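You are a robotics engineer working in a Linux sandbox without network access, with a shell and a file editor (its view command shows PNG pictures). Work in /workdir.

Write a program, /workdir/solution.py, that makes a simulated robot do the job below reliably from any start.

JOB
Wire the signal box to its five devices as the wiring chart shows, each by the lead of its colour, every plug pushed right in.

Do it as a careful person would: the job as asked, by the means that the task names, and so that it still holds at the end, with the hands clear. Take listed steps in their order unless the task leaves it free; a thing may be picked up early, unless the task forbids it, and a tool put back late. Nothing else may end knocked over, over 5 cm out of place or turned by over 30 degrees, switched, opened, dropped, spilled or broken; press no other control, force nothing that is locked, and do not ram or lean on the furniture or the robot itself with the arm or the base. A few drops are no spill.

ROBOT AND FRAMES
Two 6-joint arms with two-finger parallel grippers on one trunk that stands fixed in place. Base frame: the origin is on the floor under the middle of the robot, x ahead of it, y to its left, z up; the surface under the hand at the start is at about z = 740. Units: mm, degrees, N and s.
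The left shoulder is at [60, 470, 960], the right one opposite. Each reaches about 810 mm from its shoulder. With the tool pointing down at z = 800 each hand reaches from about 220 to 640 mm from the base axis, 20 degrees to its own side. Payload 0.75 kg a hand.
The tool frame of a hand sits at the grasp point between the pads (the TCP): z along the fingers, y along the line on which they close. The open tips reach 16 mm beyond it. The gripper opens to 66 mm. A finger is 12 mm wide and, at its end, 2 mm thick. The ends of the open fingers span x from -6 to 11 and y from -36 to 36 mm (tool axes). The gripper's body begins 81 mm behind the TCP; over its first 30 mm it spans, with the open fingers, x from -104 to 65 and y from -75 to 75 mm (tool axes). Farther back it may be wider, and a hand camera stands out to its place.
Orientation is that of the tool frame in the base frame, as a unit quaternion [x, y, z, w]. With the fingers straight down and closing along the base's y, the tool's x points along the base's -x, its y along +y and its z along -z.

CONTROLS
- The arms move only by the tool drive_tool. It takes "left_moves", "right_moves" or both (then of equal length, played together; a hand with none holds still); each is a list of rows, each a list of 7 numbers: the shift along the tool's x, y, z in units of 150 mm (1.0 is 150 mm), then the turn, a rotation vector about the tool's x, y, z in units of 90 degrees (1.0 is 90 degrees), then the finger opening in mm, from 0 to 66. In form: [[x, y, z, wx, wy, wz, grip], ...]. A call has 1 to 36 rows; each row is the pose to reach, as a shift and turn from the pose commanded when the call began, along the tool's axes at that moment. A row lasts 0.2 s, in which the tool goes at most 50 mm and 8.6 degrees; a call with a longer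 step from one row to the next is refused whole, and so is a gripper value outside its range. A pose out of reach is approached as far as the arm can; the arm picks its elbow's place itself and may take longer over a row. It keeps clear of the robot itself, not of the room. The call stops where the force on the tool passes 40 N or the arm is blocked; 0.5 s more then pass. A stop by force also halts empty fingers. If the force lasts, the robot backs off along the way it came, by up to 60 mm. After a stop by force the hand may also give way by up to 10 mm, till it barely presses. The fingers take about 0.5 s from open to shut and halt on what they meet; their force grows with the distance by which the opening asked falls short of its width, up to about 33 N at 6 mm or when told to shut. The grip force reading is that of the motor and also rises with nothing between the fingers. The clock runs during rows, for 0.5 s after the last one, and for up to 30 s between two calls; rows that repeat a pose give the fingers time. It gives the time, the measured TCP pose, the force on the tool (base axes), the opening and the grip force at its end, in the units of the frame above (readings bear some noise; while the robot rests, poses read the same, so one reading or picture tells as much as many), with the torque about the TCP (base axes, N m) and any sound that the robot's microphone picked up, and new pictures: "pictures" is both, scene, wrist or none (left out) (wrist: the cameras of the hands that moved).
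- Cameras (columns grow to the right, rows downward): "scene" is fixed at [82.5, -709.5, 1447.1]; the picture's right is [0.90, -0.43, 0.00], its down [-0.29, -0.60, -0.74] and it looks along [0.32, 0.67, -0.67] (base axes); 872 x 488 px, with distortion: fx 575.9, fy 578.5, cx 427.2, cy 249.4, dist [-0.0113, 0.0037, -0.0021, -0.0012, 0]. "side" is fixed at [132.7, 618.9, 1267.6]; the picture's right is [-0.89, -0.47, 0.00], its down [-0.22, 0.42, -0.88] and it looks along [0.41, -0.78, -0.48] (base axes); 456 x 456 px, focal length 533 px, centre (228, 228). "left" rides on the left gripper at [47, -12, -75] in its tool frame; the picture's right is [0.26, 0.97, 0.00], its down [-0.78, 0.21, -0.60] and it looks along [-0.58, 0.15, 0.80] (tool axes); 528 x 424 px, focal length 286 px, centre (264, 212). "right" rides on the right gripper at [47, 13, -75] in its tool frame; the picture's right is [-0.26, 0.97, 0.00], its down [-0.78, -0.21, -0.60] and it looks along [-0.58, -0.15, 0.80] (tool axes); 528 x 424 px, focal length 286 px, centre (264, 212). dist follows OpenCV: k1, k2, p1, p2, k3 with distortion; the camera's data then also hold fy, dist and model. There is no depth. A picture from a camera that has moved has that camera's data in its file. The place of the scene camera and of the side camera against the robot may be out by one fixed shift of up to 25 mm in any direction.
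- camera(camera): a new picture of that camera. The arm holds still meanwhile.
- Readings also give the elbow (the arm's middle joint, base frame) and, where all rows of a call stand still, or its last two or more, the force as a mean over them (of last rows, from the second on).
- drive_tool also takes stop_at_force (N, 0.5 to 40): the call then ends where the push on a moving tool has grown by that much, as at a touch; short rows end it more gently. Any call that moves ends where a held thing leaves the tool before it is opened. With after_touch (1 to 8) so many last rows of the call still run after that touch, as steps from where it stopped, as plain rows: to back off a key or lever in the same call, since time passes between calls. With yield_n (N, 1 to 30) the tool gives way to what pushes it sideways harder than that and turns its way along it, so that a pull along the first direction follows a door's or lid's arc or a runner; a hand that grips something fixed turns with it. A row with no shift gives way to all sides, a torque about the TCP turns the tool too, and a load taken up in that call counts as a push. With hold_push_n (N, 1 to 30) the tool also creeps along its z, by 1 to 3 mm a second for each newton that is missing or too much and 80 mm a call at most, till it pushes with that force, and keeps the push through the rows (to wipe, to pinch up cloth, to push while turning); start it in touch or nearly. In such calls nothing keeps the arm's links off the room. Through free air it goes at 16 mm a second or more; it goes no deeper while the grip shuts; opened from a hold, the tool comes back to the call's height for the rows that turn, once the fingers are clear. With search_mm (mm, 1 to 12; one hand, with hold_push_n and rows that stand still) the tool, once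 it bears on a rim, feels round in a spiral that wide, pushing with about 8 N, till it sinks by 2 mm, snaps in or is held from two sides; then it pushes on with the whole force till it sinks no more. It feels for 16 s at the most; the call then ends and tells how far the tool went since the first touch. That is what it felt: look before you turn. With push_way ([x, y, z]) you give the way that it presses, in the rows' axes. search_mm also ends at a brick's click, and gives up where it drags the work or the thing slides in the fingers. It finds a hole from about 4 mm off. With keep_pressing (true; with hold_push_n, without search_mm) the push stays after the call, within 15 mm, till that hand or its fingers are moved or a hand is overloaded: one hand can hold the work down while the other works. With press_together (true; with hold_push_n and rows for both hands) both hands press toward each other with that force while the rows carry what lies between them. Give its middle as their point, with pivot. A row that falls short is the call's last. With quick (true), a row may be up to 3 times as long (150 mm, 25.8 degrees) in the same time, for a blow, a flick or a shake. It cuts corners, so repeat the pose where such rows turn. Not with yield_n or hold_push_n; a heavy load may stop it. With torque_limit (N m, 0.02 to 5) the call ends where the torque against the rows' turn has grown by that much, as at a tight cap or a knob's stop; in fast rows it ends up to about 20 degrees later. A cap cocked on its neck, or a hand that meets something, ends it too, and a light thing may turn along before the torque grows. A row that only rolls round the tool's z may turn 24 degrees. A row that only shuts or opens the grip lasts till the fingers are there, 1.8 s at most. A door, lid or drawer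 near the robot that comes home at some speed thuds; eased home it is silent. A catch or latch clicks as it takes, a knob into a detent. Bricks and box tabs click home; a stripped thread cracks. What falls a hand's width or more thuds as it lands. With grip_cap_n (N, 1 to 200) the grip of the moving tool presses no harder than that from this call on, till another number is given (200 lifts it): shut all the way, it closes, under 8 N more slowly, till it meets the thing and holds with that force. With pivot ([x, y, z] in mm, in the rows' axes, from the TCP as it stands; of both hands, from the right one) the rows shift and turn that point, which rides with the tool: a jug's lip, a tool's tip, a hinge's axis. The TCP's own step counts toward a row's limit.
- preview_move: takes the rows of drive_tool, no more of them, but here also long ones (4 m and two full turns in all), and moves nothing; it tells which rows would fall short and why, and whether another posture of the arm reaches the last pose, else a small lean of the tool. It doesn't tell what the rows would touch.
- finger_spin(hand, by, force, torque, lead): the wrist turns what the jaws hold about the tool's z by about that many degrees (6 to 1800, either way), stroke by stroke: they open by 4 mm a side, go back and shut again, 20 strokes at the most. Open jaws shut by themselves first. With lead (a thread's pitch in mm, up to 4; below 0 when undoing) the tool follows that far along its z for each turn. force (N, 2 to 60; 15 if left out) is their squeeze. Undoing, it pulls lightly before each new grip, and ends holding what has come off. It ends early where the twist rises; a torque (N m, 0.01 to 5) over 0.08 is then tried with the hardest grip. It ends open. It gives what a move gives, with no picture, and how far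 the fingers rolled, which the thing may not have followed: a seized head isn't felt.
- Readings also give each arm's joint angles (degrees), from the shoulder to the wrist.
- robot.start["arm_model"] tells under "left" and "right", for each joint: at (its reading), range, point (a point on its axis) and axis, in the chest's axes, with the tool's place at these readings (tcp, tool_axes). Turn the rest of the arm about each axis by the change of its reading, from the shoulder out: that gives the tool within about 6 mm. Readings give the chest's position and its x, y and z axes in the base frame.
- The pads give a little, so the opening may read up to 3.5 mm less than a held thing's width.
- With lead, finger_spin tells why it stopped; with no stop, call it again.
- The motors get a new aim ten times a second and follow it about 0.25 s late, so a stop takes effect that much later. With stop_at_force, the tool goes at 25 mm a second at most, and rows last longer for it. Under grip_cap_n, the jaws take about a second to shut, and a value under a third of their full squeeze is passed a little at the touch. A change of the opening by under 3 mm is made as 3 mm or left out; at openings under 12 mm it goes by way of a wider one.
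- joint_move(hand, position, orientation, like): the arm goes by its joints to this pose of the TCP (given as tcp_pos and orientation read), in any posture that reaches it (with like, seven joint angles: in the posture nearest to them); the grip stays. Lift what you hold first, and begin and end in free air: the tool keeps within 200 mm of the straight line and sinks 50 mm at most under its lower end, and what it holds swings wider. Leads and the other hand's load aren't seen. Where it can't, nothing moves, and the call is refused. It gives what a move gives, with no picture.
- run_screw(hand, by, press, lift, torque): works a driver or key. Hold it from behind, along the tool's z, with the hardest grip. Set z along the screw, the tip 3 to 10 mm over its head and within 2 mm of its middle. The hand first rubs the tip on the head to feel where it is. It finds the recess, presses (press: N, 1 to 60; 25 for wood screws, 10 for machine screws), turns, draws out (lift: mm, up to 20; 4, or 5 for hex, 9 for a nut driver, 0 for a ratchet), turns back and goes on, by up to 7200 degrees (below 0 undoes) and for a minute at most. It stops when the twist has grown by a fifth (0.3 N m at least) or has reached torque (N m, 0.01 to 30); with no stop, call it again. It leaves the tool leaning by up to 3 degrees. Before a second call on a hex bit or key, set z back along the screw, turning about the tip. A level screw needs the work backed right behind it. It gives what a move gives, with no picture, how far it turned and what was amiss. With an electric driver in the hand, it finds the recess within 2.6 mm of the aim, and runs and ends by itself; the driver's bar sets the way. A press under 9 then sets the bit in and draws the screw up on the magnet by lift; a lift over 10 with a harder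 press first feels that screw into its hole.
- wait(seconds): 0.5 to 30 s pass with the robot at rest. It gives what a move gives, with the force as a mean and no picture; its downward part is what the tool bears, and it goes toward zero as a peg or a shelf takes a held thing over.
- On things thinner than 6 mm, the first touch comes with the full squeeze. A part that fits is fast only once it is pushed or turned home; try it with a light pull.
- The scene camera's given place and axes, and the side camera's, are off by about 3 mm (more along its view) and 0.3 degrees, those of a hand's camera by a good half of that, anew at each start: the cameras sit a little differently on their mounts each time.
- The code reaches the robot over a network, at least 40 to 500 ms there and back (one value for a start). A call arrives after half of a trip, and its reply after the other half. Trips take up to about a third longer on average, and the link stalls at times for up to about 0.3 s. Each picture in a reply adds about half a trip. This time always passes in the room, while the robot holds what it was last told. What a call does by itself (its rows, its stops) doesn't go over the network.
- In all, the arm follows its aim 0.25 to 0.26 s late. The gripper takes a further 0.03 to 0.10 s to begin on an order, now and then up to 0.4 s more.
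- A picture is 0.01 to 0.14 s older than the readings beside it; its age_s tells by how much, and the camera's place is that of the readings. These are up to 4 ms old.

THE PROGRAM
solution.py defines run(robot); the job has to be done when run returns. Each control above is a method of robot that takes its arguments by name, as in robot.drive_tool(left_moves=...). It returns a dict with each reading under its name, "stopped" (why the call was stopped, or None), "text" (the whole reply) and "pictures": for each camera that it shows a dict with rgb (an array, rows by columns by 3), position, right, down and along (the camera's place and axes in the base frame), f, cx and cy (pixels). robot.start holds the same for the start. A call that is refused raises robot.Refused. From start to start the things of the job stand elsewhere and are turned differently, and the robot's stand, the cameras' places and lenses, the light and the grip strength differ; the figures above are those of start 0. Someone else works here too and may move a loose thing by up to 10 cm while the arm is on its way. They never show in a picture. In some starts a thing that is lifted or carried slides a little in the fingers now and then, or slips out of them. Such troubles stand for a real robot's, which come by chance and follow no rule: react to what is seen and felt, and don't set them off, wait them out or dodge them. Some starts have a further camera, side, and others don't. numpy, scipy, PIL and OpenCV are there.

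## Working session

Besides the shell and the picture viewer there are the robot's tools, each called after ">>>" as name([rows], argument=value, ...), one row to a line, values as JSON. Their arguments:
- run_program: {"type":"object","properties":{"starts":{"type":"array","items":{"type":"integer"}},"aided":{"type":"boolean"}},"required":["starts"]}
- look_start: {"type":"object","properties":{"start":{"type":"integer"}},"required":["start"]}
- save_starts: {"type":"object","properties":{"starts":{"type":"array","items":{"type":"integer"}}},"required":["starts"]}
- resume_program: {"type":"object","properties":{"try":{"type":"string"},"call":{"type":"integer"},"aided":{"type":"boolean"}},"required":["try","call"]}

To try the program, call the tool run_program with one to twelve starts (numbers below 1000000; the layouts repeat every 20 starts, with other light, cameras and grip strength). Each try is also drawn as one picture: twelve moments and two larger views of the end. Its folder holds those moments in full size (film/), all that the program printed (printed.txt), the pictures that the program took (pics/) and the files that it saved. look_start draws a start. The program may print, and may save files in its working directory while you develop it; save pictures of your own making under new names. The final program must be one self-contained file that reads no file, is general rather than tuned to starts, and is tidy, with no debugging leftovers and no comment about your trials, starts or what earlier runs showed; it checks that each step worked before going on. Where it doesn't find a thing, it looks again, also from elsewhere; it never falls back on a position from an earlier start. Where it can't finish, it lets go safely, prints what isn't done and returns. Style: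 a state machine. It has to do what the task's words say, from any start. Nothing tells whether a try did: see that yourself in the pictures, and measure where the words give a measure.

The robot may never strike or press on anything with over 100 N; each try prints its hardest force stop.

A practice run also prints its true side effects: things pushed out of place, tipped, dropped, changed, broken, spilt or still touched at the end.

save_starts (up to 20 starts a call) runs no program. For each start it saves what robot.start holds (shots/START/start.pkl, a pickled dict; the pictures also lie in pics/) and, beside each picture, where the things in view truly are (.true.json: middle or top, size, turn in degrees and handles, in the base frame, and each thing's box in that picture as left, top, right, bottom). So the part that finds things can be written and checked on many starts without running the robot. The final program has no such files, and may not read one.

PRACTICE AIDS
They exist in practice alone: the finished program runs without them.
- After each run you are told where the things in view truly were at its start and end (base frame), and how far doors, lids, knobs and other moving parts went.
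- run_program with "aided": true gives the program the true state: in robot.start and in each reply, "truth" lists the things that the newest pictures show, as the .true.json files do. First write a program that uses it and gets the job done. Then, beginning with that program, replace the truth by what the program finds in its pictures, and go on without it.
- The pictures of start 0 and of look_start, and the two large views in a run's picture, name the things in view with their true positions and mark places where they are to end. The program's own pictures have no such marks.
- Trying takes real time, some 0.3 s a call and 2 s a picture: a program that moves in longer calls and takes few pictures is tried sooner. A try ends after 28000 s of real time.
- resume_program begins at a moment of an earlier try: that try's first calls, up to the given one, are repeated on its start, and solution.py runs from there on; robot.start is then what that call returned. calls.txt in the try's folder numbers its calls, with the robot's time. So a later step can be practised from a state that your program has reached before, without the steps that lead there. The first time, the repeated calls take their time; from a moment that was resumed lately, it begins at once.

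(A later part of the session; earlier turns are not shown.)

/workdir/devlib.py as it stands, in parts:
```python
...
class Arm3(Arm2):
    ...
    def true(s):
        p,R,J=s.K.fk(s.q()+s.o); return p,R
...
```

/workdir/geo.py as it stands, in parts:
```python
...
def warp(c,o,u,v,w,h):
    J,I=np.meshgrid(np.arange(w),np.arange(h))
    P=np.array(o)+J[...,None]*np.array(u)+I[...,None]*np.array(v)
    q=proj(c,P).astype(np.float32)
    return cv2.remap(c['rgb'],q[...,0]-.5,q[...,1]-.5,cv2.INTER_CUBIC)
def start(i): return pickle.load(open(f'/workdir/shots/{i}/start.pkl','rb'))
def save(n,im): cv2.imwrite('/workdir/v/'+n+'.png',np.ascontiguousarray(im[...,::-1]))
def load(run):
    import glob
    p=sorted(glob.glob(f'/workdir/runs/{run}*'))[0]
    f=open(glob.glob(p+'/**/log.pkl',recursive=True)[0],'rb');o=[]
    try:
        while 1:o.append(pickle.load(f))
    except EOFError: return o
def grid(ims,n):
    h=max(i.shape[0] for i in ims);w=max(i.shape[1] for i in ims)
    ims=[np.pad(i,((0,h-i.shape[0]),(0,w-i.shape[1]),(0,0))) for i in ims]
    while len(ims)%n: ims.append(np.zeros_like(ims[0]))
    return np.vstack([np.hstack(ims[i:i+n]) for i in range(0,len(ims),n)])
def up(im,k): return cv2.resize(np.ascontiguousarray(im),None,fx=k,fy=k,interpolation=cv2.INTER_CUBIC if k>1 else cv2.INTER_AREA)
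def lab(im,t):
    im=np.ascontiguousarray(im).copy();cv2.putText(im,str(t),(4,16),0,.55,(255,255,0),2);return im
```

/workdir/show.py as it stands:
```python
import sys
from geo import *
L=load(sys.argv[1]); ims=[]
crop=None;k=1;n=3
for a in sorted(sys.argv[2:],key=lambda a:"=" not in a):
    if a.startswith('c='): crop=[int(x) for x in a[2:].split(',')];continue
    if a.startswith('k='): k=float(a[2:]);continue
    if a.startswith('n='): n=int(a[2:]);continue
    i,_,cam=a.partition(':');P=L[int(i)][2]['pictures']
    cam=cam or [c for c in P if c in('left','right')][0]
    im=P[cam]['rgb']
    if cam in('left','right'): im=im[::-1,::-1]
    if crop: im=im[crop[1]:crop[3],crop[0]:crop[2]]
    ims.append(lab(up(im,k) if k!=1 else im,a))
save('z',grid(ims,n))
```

View /workdir/v/z.png

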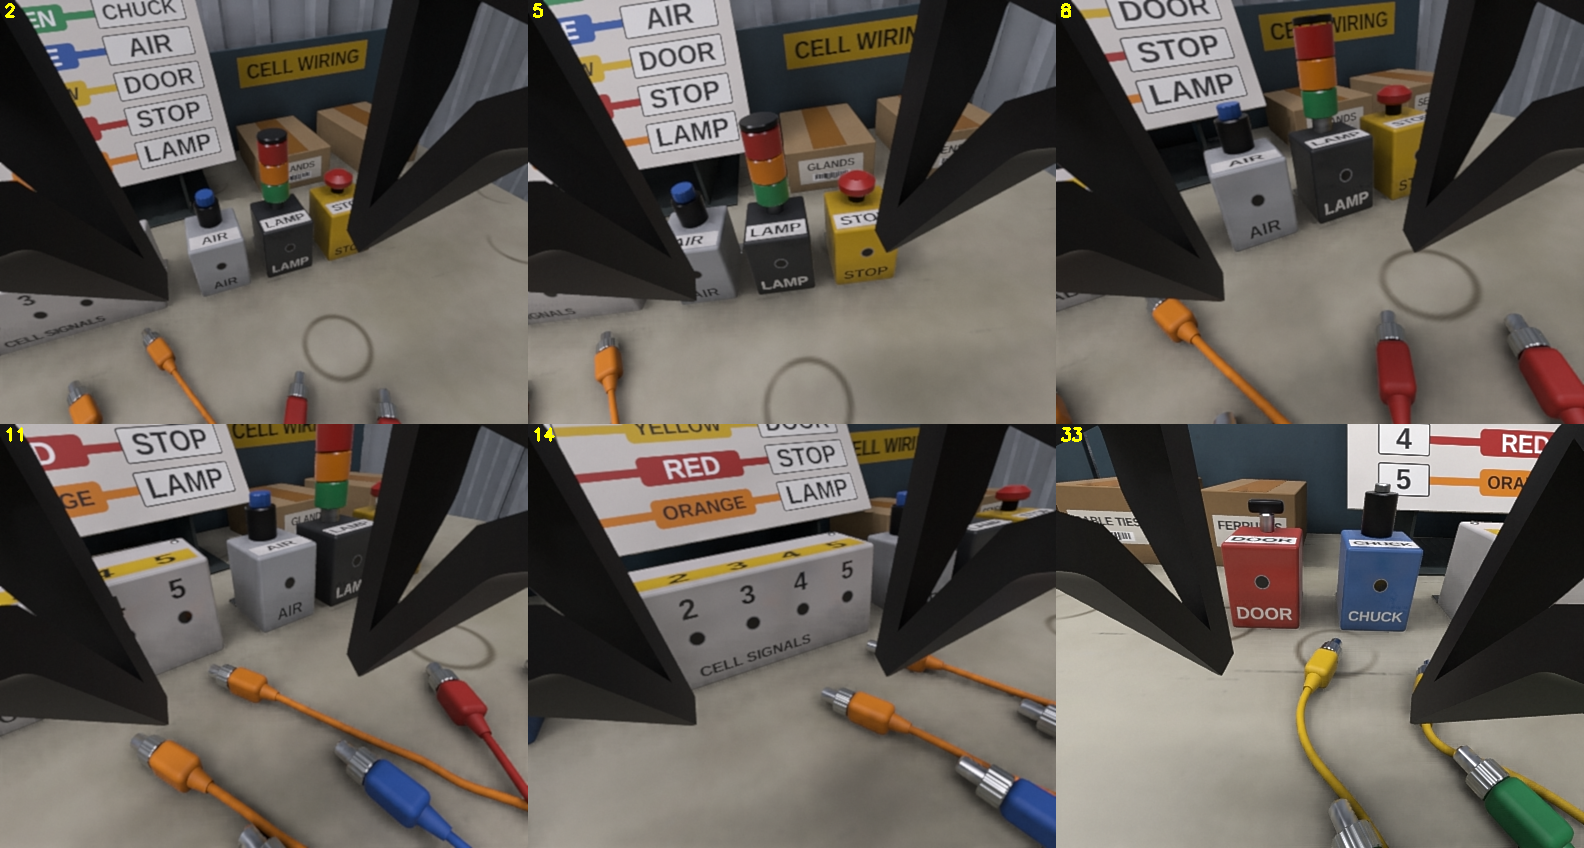

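```bash
cd /workdir; python3 show.py 006_start0 9 11 13 18:right 22 42 n=3; cat runs/008_start0/printed.txt | cut -c1-260 | tail -40
```

```text
1 t=40.9 p [ 515.5 -195.1  794.8] err None None c-p [1.5 0.  0. ] F [-3.2 -2.3  2.9] w 14.8 33.0 None
    mean [-3.4, -1.84, 2.99] [-0.02, -0.04, -0.1] dq [-0.21  0.14 -0.32  0.46 -0.   -0.65] []
   truth 2 [529.0, -200.0, 783.0] yaw -1.0 tilt 86 [774.0, 793.0]
3 t=42.2 p [ 515.5 -195.1  794.8] err None None c-p [3. 0. 0.] F [-6.9 -3.2  2.8] w 14.8 33.0 None
    mean [-6.77, -2.92, 2.08] [0.01, -0.11, -0.06] dq [-0.31  0.34 -0.7   0.55  0.15 -0.85] []
   truth 4 [529.0, -200.0, 783.0] yaw -1.0 tilt 86 [774.0, 793.0]
5 t=43.5 p [ 515.5 -195.1  794.9] err None None c-p [ 4.5  0.  -0.1] F [-11.6  -7.2   0.5] w 14.8 33.1 None
    mean [-11.59, -6.79, 0.99] [0.1, -0.21, 0.0] dq [-0.34  0.57 -1.09  0.36  0.32 -0.68] []
   truth 6 [529.0, -200.0, 783.0] yaw -1.0 tilt 86 [774.0, 793.0]
7 t=44.9 p [ 515.5 -195.2  794.9] err None None c-p [ 6.   0.1 -0.1] F [-12.9  -8.5   0.5] w 14.8 33.5 None
    mean [-13.28, -7.48, 0.76] [0.1, -0.19, -0.03] dq [-0.41  0.74 -1.4   0.3   0.37 -0.72] []
   truth 8 [529.0, -200.0, 783.0] yaw -1.0 tilt 86 [774.0, 793.0]
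9 t=46.2 p [ 515.7 -195.2  795. ] err None None c-p [ 7.3  0.1 -0.2] F [-16.6  -9.    2.1] w 14.8 33.1 None
    mean [-16.89, -9.22, 2.03] [0.06, -0.21, 0.0] dq [-0.48  0.82 -1.47  0.18  0.11 -0.68] []
   truth 10 [529.0, -200.0, 783.0] yaw -1.0 tilt 86 [774.0, 793.0]
11 t=47.6 p [ 515.9 -195.1  795.1] err None None c-p [ 8.6  0.  -0.3] F [-20.9 -11.3   3.8] w 14.8 32.7 None
    mean [-20.7, -11.13, 3.52] [0.01, -0.2, -0.11] dq [-0.6   0.83 -1.42  0.16 -0.32 -0.83] []
   truth 12 [529.0, -199.0, 784.0] yaw -1.0 tilt 85 [774.0, 793.0]
13 t=48.9 p [ 516.  -195.1  795.1] err None None c-p [10.   0.  -0.3] F [-24.7 -12.6   5.8] w 14.8 32.9 None
    mean [-24.37, -11.86, 5.56] [0.04, -0.2, -0.09] dq [-0.68  0.9  -1.51  0.07 -0.57 -0.94] []
   truth 14 [530.0, -199.0, 784.0] yaw -1.0 tilt 85 [774.0, 793.0]
15 t=50.2 p [ 516.1 -194.8  795.2] err None None c-p [11.4 -0.3 -0.4] F [-27.2 -13.6   7.9] w 14.8 32.8 None
    mean [-27.16, -13.22, 7.83] [0.04, -0.25, -0.12] dq [-0.78  1.03 -1.72  0.01 -0.62 -1.13] []
   truth 16 [530.0, -199.0, 784.0] yaw -1.0 tilt 85 [774.0, 793.0]
17 t=51.6 p [ 516.2 -194.7  795.1] err None None c-p [12.8 -0.4 -0.3] F [-29.2 -13.8   9. ] w 14.8 33.2 None
    mean [-28.56, -13.78, 8.85] [-0.03, -0.23, -0.17] dq [-0.85  1.17 -1.98 -0.05 -0.59 -1.18] []
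   truth 18 [530.0, -199.0, 784.0] yaw -1.0 tilt 85 [774.0, 793.0]
19 t=52.9 p [ 517.6 -194.7  793.9] err None None c-p [12.9 -0.4  0.9] F [-22.  -11.1   5.2] w 15.0 32.9 None
    mean [-29.41, -13.86, 8.77] [-0.11, 0.0, -0.17] dq [-0.87  0.98 -1.86 -0.03 -0.68 -1.2 ] []
   truth 20 [531.0, -199.0, 783.0] yaw -2.0 tilt 87 [774.0, 792.0]
21 t=54.3 p [ 520.3 -194.9  793.7] err None None c-p [11.7 -0.2  1.1] F [-26.9 -13.3   5.3] w 15.0 33.4 None
    mean [-25.84, -12.29, 5.98] [0.01, -0.24, -0.06] dq [-0.76  0.83 -1.61 -0.09 -0.74 -0.92] ['heard: snap']
   truth 22 [533.0, -199.0, 783.0] yaw -1.0 tilt 87 [774.0, 792.0]
23 t=55.7 p [ 520.4 -194.9  793.7] err None None c-p [13.1 -0.2  1.1] F [-27.  -12.1   5.6] w 15.0 32.4 None
    mean [-27.28, -12.68, 6.15] [0.0, -0.24, -0.11] dq [-0.85  1.02 -2.   -0.01 -0.58 -1.1 ] []
   truth 24 [533.0, -199.0, 783.0] yaw -2.0 tilt 87 [774.0, 792.0]
```

View /workdir/v/z.png

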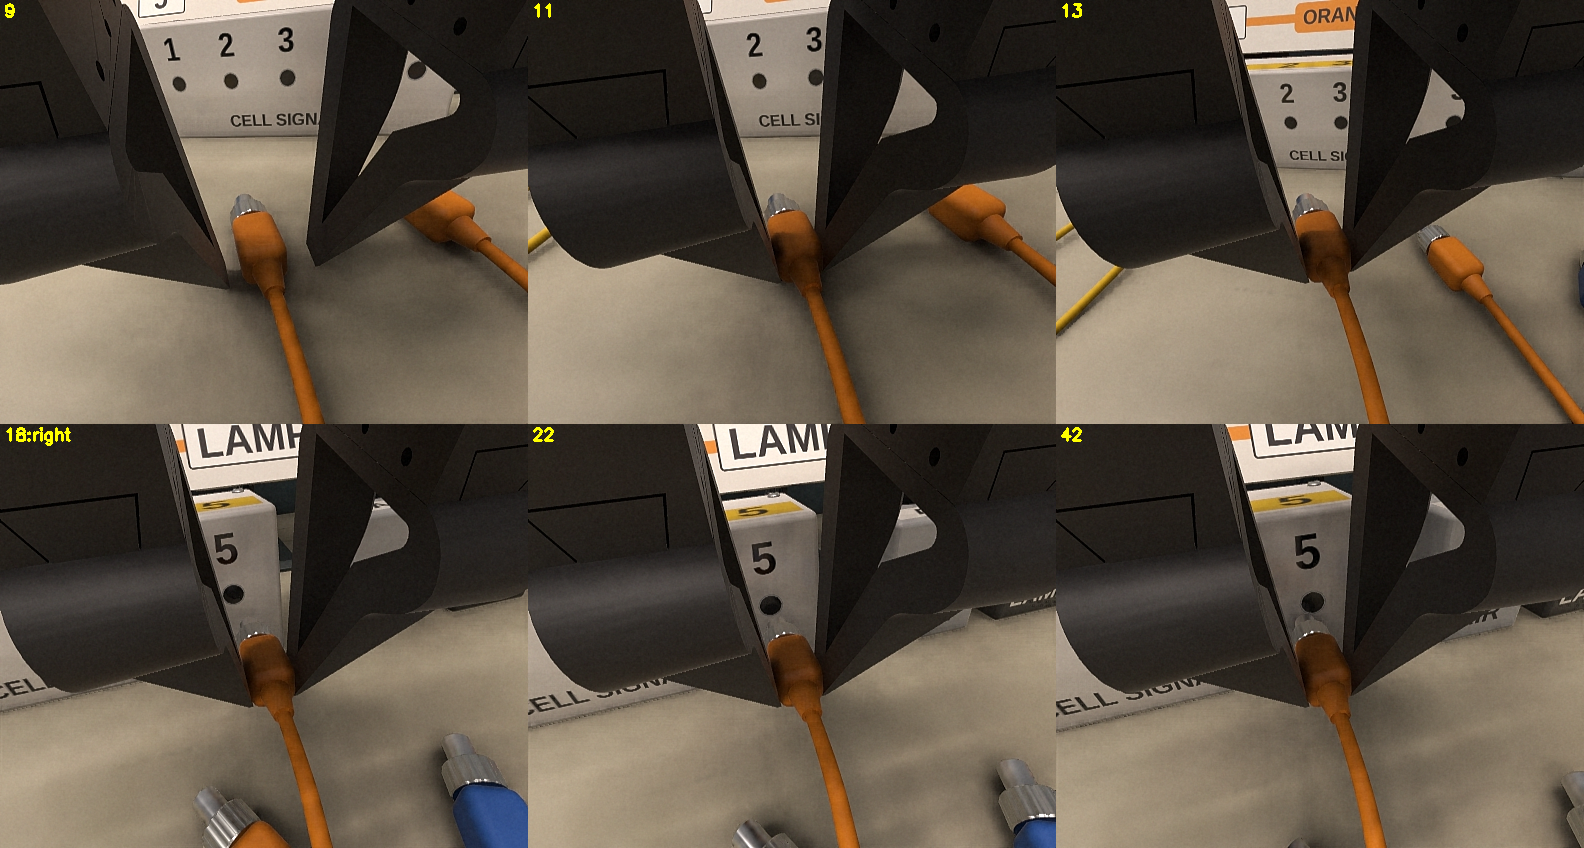

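```bash
cd /workdir; cat > c1.py <<'E'
from geo import *
import json
np.set_printoptions(precision=2,suppress=True,linewidth=200)
rows={}
for i in range(20):
    S=start(i)
    for cam in('left','right'):
        im=S['pictures'][cam]['rgb'];hsv=cv2.cvtColor(im.astype(np.float32)/255,cv2.COLOR_RGB2HSV)
        T=json.load(open(f'shots/{i}/pics/000_{cam}.true.json'))['things']
        o={}
        tab=[]
        for t in T:
            if 'plug' in t['name'] and 'box' in t:
                l,u,r,b=t['box'];h=hsv[max(u,0):b,max(l,0):r].reshape(-1,3)
                h=h[h[:,2]>.2]
                if len(h)<60:continue
                k=h[:,1]>max(.5,np.percentile(h[:,1],75))
                if k.sum()>10:o.setdefault(t['name'][0],[]).append(np.median(np.c_[(h[k,0]+60)%360-60,h[k,1:]],0))
                g=hsv[max(u-20,0):b+20,max(l-20,0):r+20].reshape(-1,3);tab.append(np.median(g[g[:,2]>.3],0))
        print(i,cam[0],'tab',np.median(tab,0) if tab else None,' '.join('%s %3.0f %.2f %.2f |'%(k,*np.median(o[k],0)) for k in 'roygb' if k in o))
E
python3 c1.py 2>&1 | grep -v Warn; python3 - <<'E'
import sys;sys.path.insert(0,'/workdir')
from geo import *
save('z',grid([lab(up(start(i)['pictures']['right']['rgb'][::-1,::-1],.6),i) for i in range(20)],5))
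E
```

```text
0 l tab [40.62  0.21  0.64] o  28 0.81 0.68 | y  44 0.76 0.81 | g 136 0.57 0.53 |
0 r tab [35.38  0.25  0.6 ] r   5 0.79 0.44 | o  27 0.77 0.80 | y  42 0.84 0.47 | g 133 0.57 0.38 | b 221 0.59 0.56 |
1 l tab [47.44  0.14  0.89] y  54 0.72 0.99 | g 135 0.57 0.73 |
1 r tab [43.64  0.15  0.57] r   3 0.67 0.63 | o  30 0.77 0.77 | b 220 0.62 0.63 |
2 l tab [35.38  0.24  0.65] y  43 0.84 0.85 | g 135 0.55 0.54 |
2 r tab [43.32  0.18  0.56] r   4 0.72 0.56 | o  29 0.79 0.85 | y  45 0.80 0.58 | b 220 0.66 0.64 |
3 l tab [31.    0.36  0.61] o  26 0.87 0.80 | y  40 0.85 0.91 | g 120 0.52 0.29 |
3 r tab [44.42  0.21  0.48] r   4 0.72 0.51 | o  27 0.71 0.48 | b 219 0.64 0.51 |
4 l tab [39.    0.22  0.69] o  28 0.82 0.85 | y  44 0.77 0.93 | g 136 0.55 0.58 | b 220 0.61 0.48 |
4 r tab [40.59  0.19  0.63] r   3 0.69 0.67 | o  28 0.78 0.77 | y  44 0.79 0.63 | b 221 0.57 0.55 |
5 l tab [35.45  0.14  0.56] o  28 0.82 0.58 | y  45 0.77 0.74 | g 141 0.56 0.50 | b 221 0.69 0.49 |
5 r tab [36.    0.18  0.54] r   2 0.68 0.55 | o  28 0.77 0.76 | y  44 0.76 0.76 | b 221 0.63 0.49 |
6 l tab [46.15  0.07  0.71] o  30 0.75 0.95 | y  47 0.73 0.93 | g 144 0.56 0.54 | b 221 0.65 0.41 |
6 r tab [45.88  0.09  0.6 ] r   1 0.62 0.64 | o  29 0.72 0.78 | b 221 0.63 0.66 |
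7 l tab [34.6   0.32  0.66] o  27 0.84 0.86 | y  41 0.79 0.85 | g 128 0.52 0.56 |
7 r tab [42.35  0.23  0.58] r   5 0.70 0.58 | o  29 0.80 0.66 | y  44 0.82 0.51 | b 219 0.58 0.56 |
8 l tab [46.02  0.1   0.61] o  27 0.62 0.66 | y  47 0.76 0.84 | g 144 0.58 0.62 |
8 r tab [60.    0.08  0.54] r   1 0.66 0.54 | o  30 0.72 0.79 | y  48 0.75 0.70 | g 143 0.62 0.46 | b 221 0.66 0.60 |
9 l tab [39.69  0.21  0.56] o  29 0.82 0.78 | y  44 0.78 0.73 | g 136 0.57 0.48 | b 219 0.64 0.33 |
9 r tab [35.17  0.25  0.51] r   4 0.71 0.52 | o  27 0.79 0.71 | b 222 0.56 0.48 |
10 l tab [40.    0.23  0.57] o  29 0.78 0.68 | y  44 0.79 0.77 | g 133 0.55 0.42 | b 219 0.65 0.44 |
10 r tab [34.66  0.3   0.87] r   5 0.74 0.86 | o  27 0.81 0.74 | b 220 0.52 0.72 |
11 l tab [36.87  0.23  0.7 ] o  29 0.84 0.85 | y  42 0.72 0.74 | g 134 0.54 0.64 |
11 r tab [37.5   0.22  0.67] r   4 0.70 0.71 | o  28 0.77 0.86 | b 221 0.57 0.69 |
12 l tab [40.    0.18  0.59] y  46 0.80 0.90 | g 138 0.56 0.51 | b 220 0.65 0.46 |
12 r tab [30.    0.27  0.62] r   3 0.74 0.64 | o  26 0.82 0.68 | y  39 0.85 0.46 | b 222 0.59 0.54 |
13 l tab [40.77  0.18  0.59] o  28 0.82 0.62 | y  45 0.79 0.79 | g 140 0.59 0.53 | b 220 0.68 0.33 |
13 r tab [36.    0.19  0.51] r   3 0.70 0.53 | o  26 0.76 0.64 | y  43 0.74 0.75 | b 221 0.65 0.51 |
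14 l tab [43.25  0.14  0.7 ] o  30 0.79 0.78 | y  47 0.73 0.95 | g 141 0.57 0.62 | b 220 0.67 0.53 |
14 r tab [39.66  0.15  0.67] r   2 0.65 0.71 | o  29 0.74 0.86 | b 221 0.58 0.68 |
15 l tab [76.    0.08  0.67] o  32 0.73 0.88 | y  50 0.72 0.90 | g 144 0.58 0.61 | b 220 0.69 0.62 |
15 r tab [36.92  0.16  0.6 ] r   2 0.68 0.63 | o  28 0.76 0.78 | b 221 0.61 0.63 |
16 l tab [41.8   0.1   0.63] y  46 0.75 0.83 | g 143 0.57 0.53 | b 221 0.69 0.56 |
16 r tab [32.73  0.1   0.59] r   0 0.62 0.61 | o  28 0.74 0.73 |
17 l tab [39.46  0.19  0.71] o  29 0.77 0.91 | y  45 0.76 0.92 | g 137 0.56 0.60 | b 220 0.64 0.55 |
17 r tab [31.5   0.24  0.64] r   4 0.69 0.65 | b 223 0.53 0.60 |
18 l tab [42.35  0.19  0.56] o  29 0.84 0.72 | y  45 0.82 0.82 | g 139 0.60 0.51 |
18 r tab [60.    0.1   0.62] r   2 0.62 0.68 | o  30 0.74 0.83 | b 220 0.66 0.72 |
19 l tab [30.    0.13  0.64] o  29 0.77 0.83 | y  44 0.73 0.81 | g 143 0.54 0.59 | b 223 0.63 0.52 |
19 r tab [60.    0.06  0.61] r   1 0.62 0.62 | o  31 0.74 0.70 | b 221 0.65 0.72 |
```

View /workdir/v/z.png

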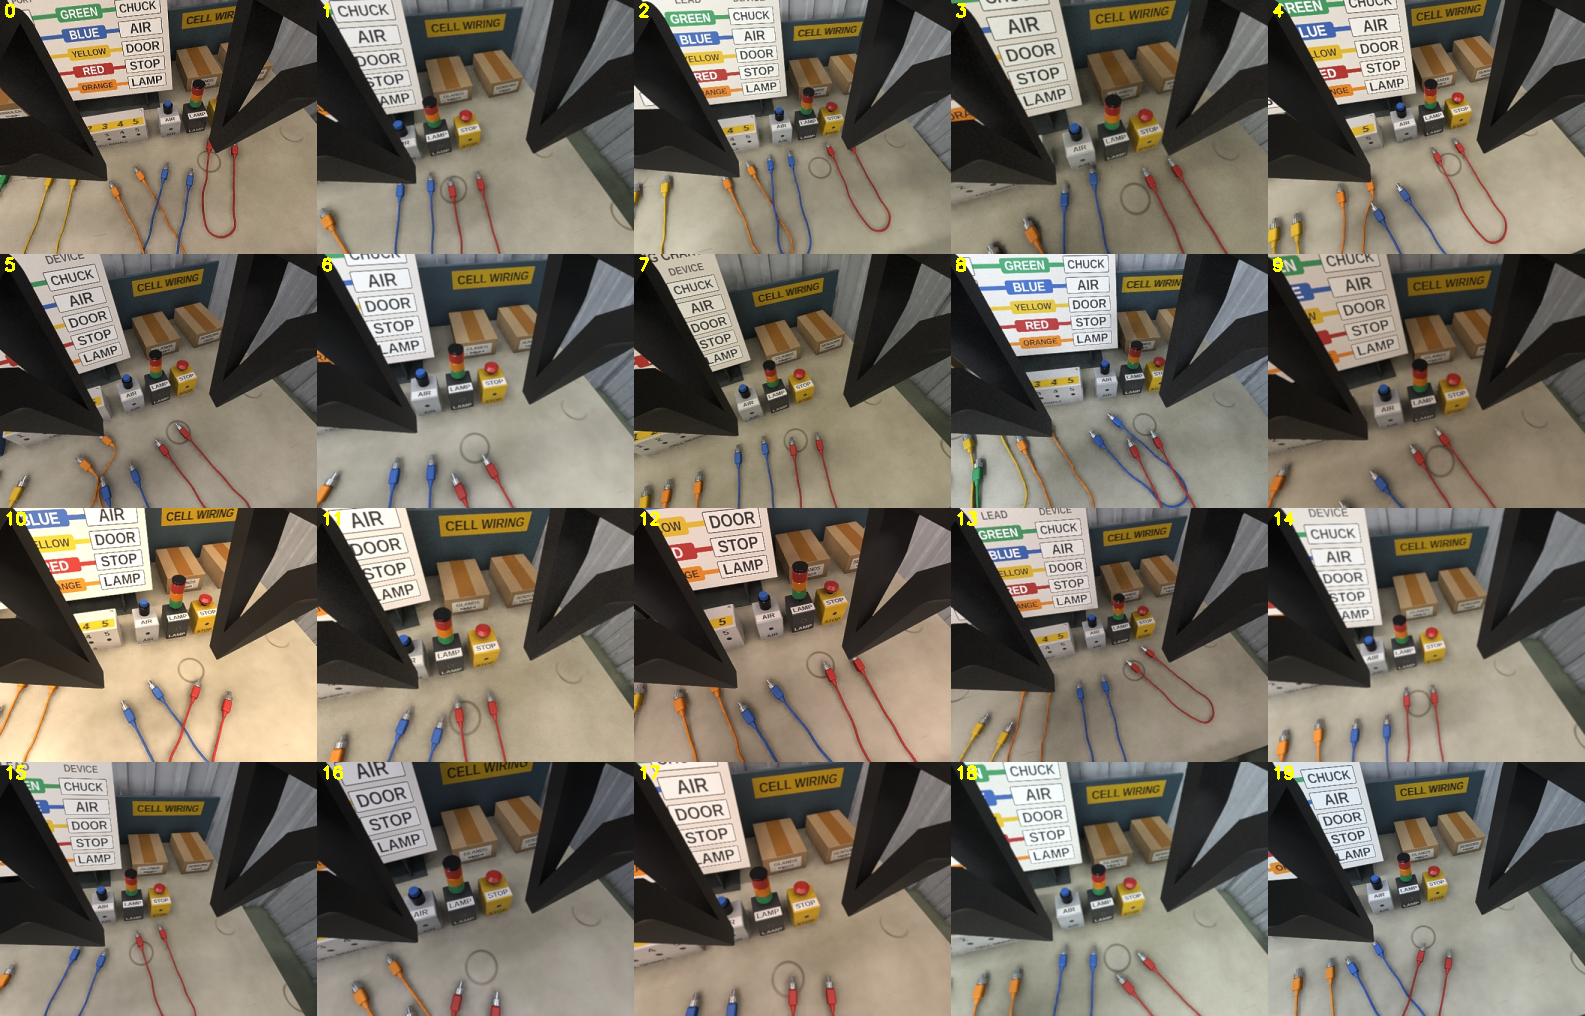

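```bash
cd /workdir; df -h . | tail -1; python3 - <<'E'
from geo import *
L=load('005_start16');r=L[5][2]
print({k:v for k,v in r.items() if k not in('pictures','truth','text')});print({k:v for k,v in r['pictures']['right'].items() if k!='rgb'})
print(L[0][2]['arm_model']['right'])
print([t for t in L[0][2]['truth'] if 'chart' in t['name']])
for i in (0,8):
    c=start(i)['pictures']['right']
    a=np.radians(30);u=np.array([0,-1,0.]);v=-np.array([np.sin(a),0,np.cos(a)])
    globals()['w%d'%i]=warp(c,np.array([760,-120,908])-u*250-v*200,u*.7,v*.7,720,580)
save('z',np.hstack([w0,w8]))
E
```

```text
/dev/vda        252G  1.8G   80G   3% /
{'stopped': None, 'time': 9.5, 'left_tcp_pos': [328.6, 327.2, 998.8], 'left_orientation': [-0.004, 0.986, -0.003, 0.167], 'left_ft_force': [2.6, -2.3, 0.7], 'left_wrist_torque': [0.02, 0.11, 0.03], 'left_gripper_width': 66.0, 'left_gripper_force': 0.1, 'left_joint angles': [34.9, -19.3, 0.0, 123.9, -12.2, 59.9, 39.9], 'left_elbow': [25.0, 495.0, 1263.0], 'right_tcp_pos': [441.3, -379.0, 910.1], 'right_orientation': [-0.108, 0.981, 0.02, 0.158], 'right_ft_force': [-0.5, 0.6, -4.5], 'right_wrist_torque': [-0.01, -0.18, 0.01], 'right_gripper_width': 66.0, 'right_gripper_force': 0.0, 'right_joint angles': [13.4, 2.7, 0.0, 118.9, 0.0, 40.2, 0.8], 'right_elbow': [131.9, -452.9, 1257.0], "right joints allow a turn about the tool's z of": [170.0, -170.0], 'chest position': [0.1, -0.0, 960.2], 'chest axes': [[1.0, 0.0, 0.0], [0.0, 1.0, 0.0], [0.0, 0.0, 1.0]]}
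{'position': array([ 372.1, -381.6,  967.3]), 'right': array([0.0269, 0.9959, 0.0858]), 'down': array([ 0.5818, -0.0854,  0.8088]), 'along': array([ 0.8129,  0.0282, -0.5817]), 'f': 285.6, 'cx': 264.0, 'cy': 212.0, 'age_s': 0.019}
{'at': [15.5, 7.59, 0.0, 88.56, -0.08, 84.53, 15.43], 'range': [[-175.0, 175.0], [-104.0, 70.0], [0.0, 0.0], [2.0, 178.0], [-175.0, 175.0], [-105.0, 126.0], [-175.0, 175.0]], 'point': [[60.0, -470.0, -48.1], [60.0, -470.0, 0.0], [60.0, -470.0, 0.0], [155.1, -443.6, 289.5], [346.7, -390.5, 268.1], [442.5, -363.9, 257.4], [441.3, -364.4, 152.6]], 'axis': [[0.0, 0.0, 1.0], [-0.2673, 0.9636, 0.0], [0.0, 0.0, 0.0], [-0.2673, 0.9636, 0.0], [0.9581, 0.2658, -0.1071], [-0.2674, 0.9636, -0.0013], [-0.011, -0.0044, -0.9999]], 'slides': [False, False, False, False, False, False, False], 'tcp': [440.4, -364.8, 57.6], 'tool_axes': [[-0.9999, -0.0006, 0.0102], [-0.0006, 1.0, -0.0044], [-0.0102, -0.0044, -0.9999]]}
[]
```

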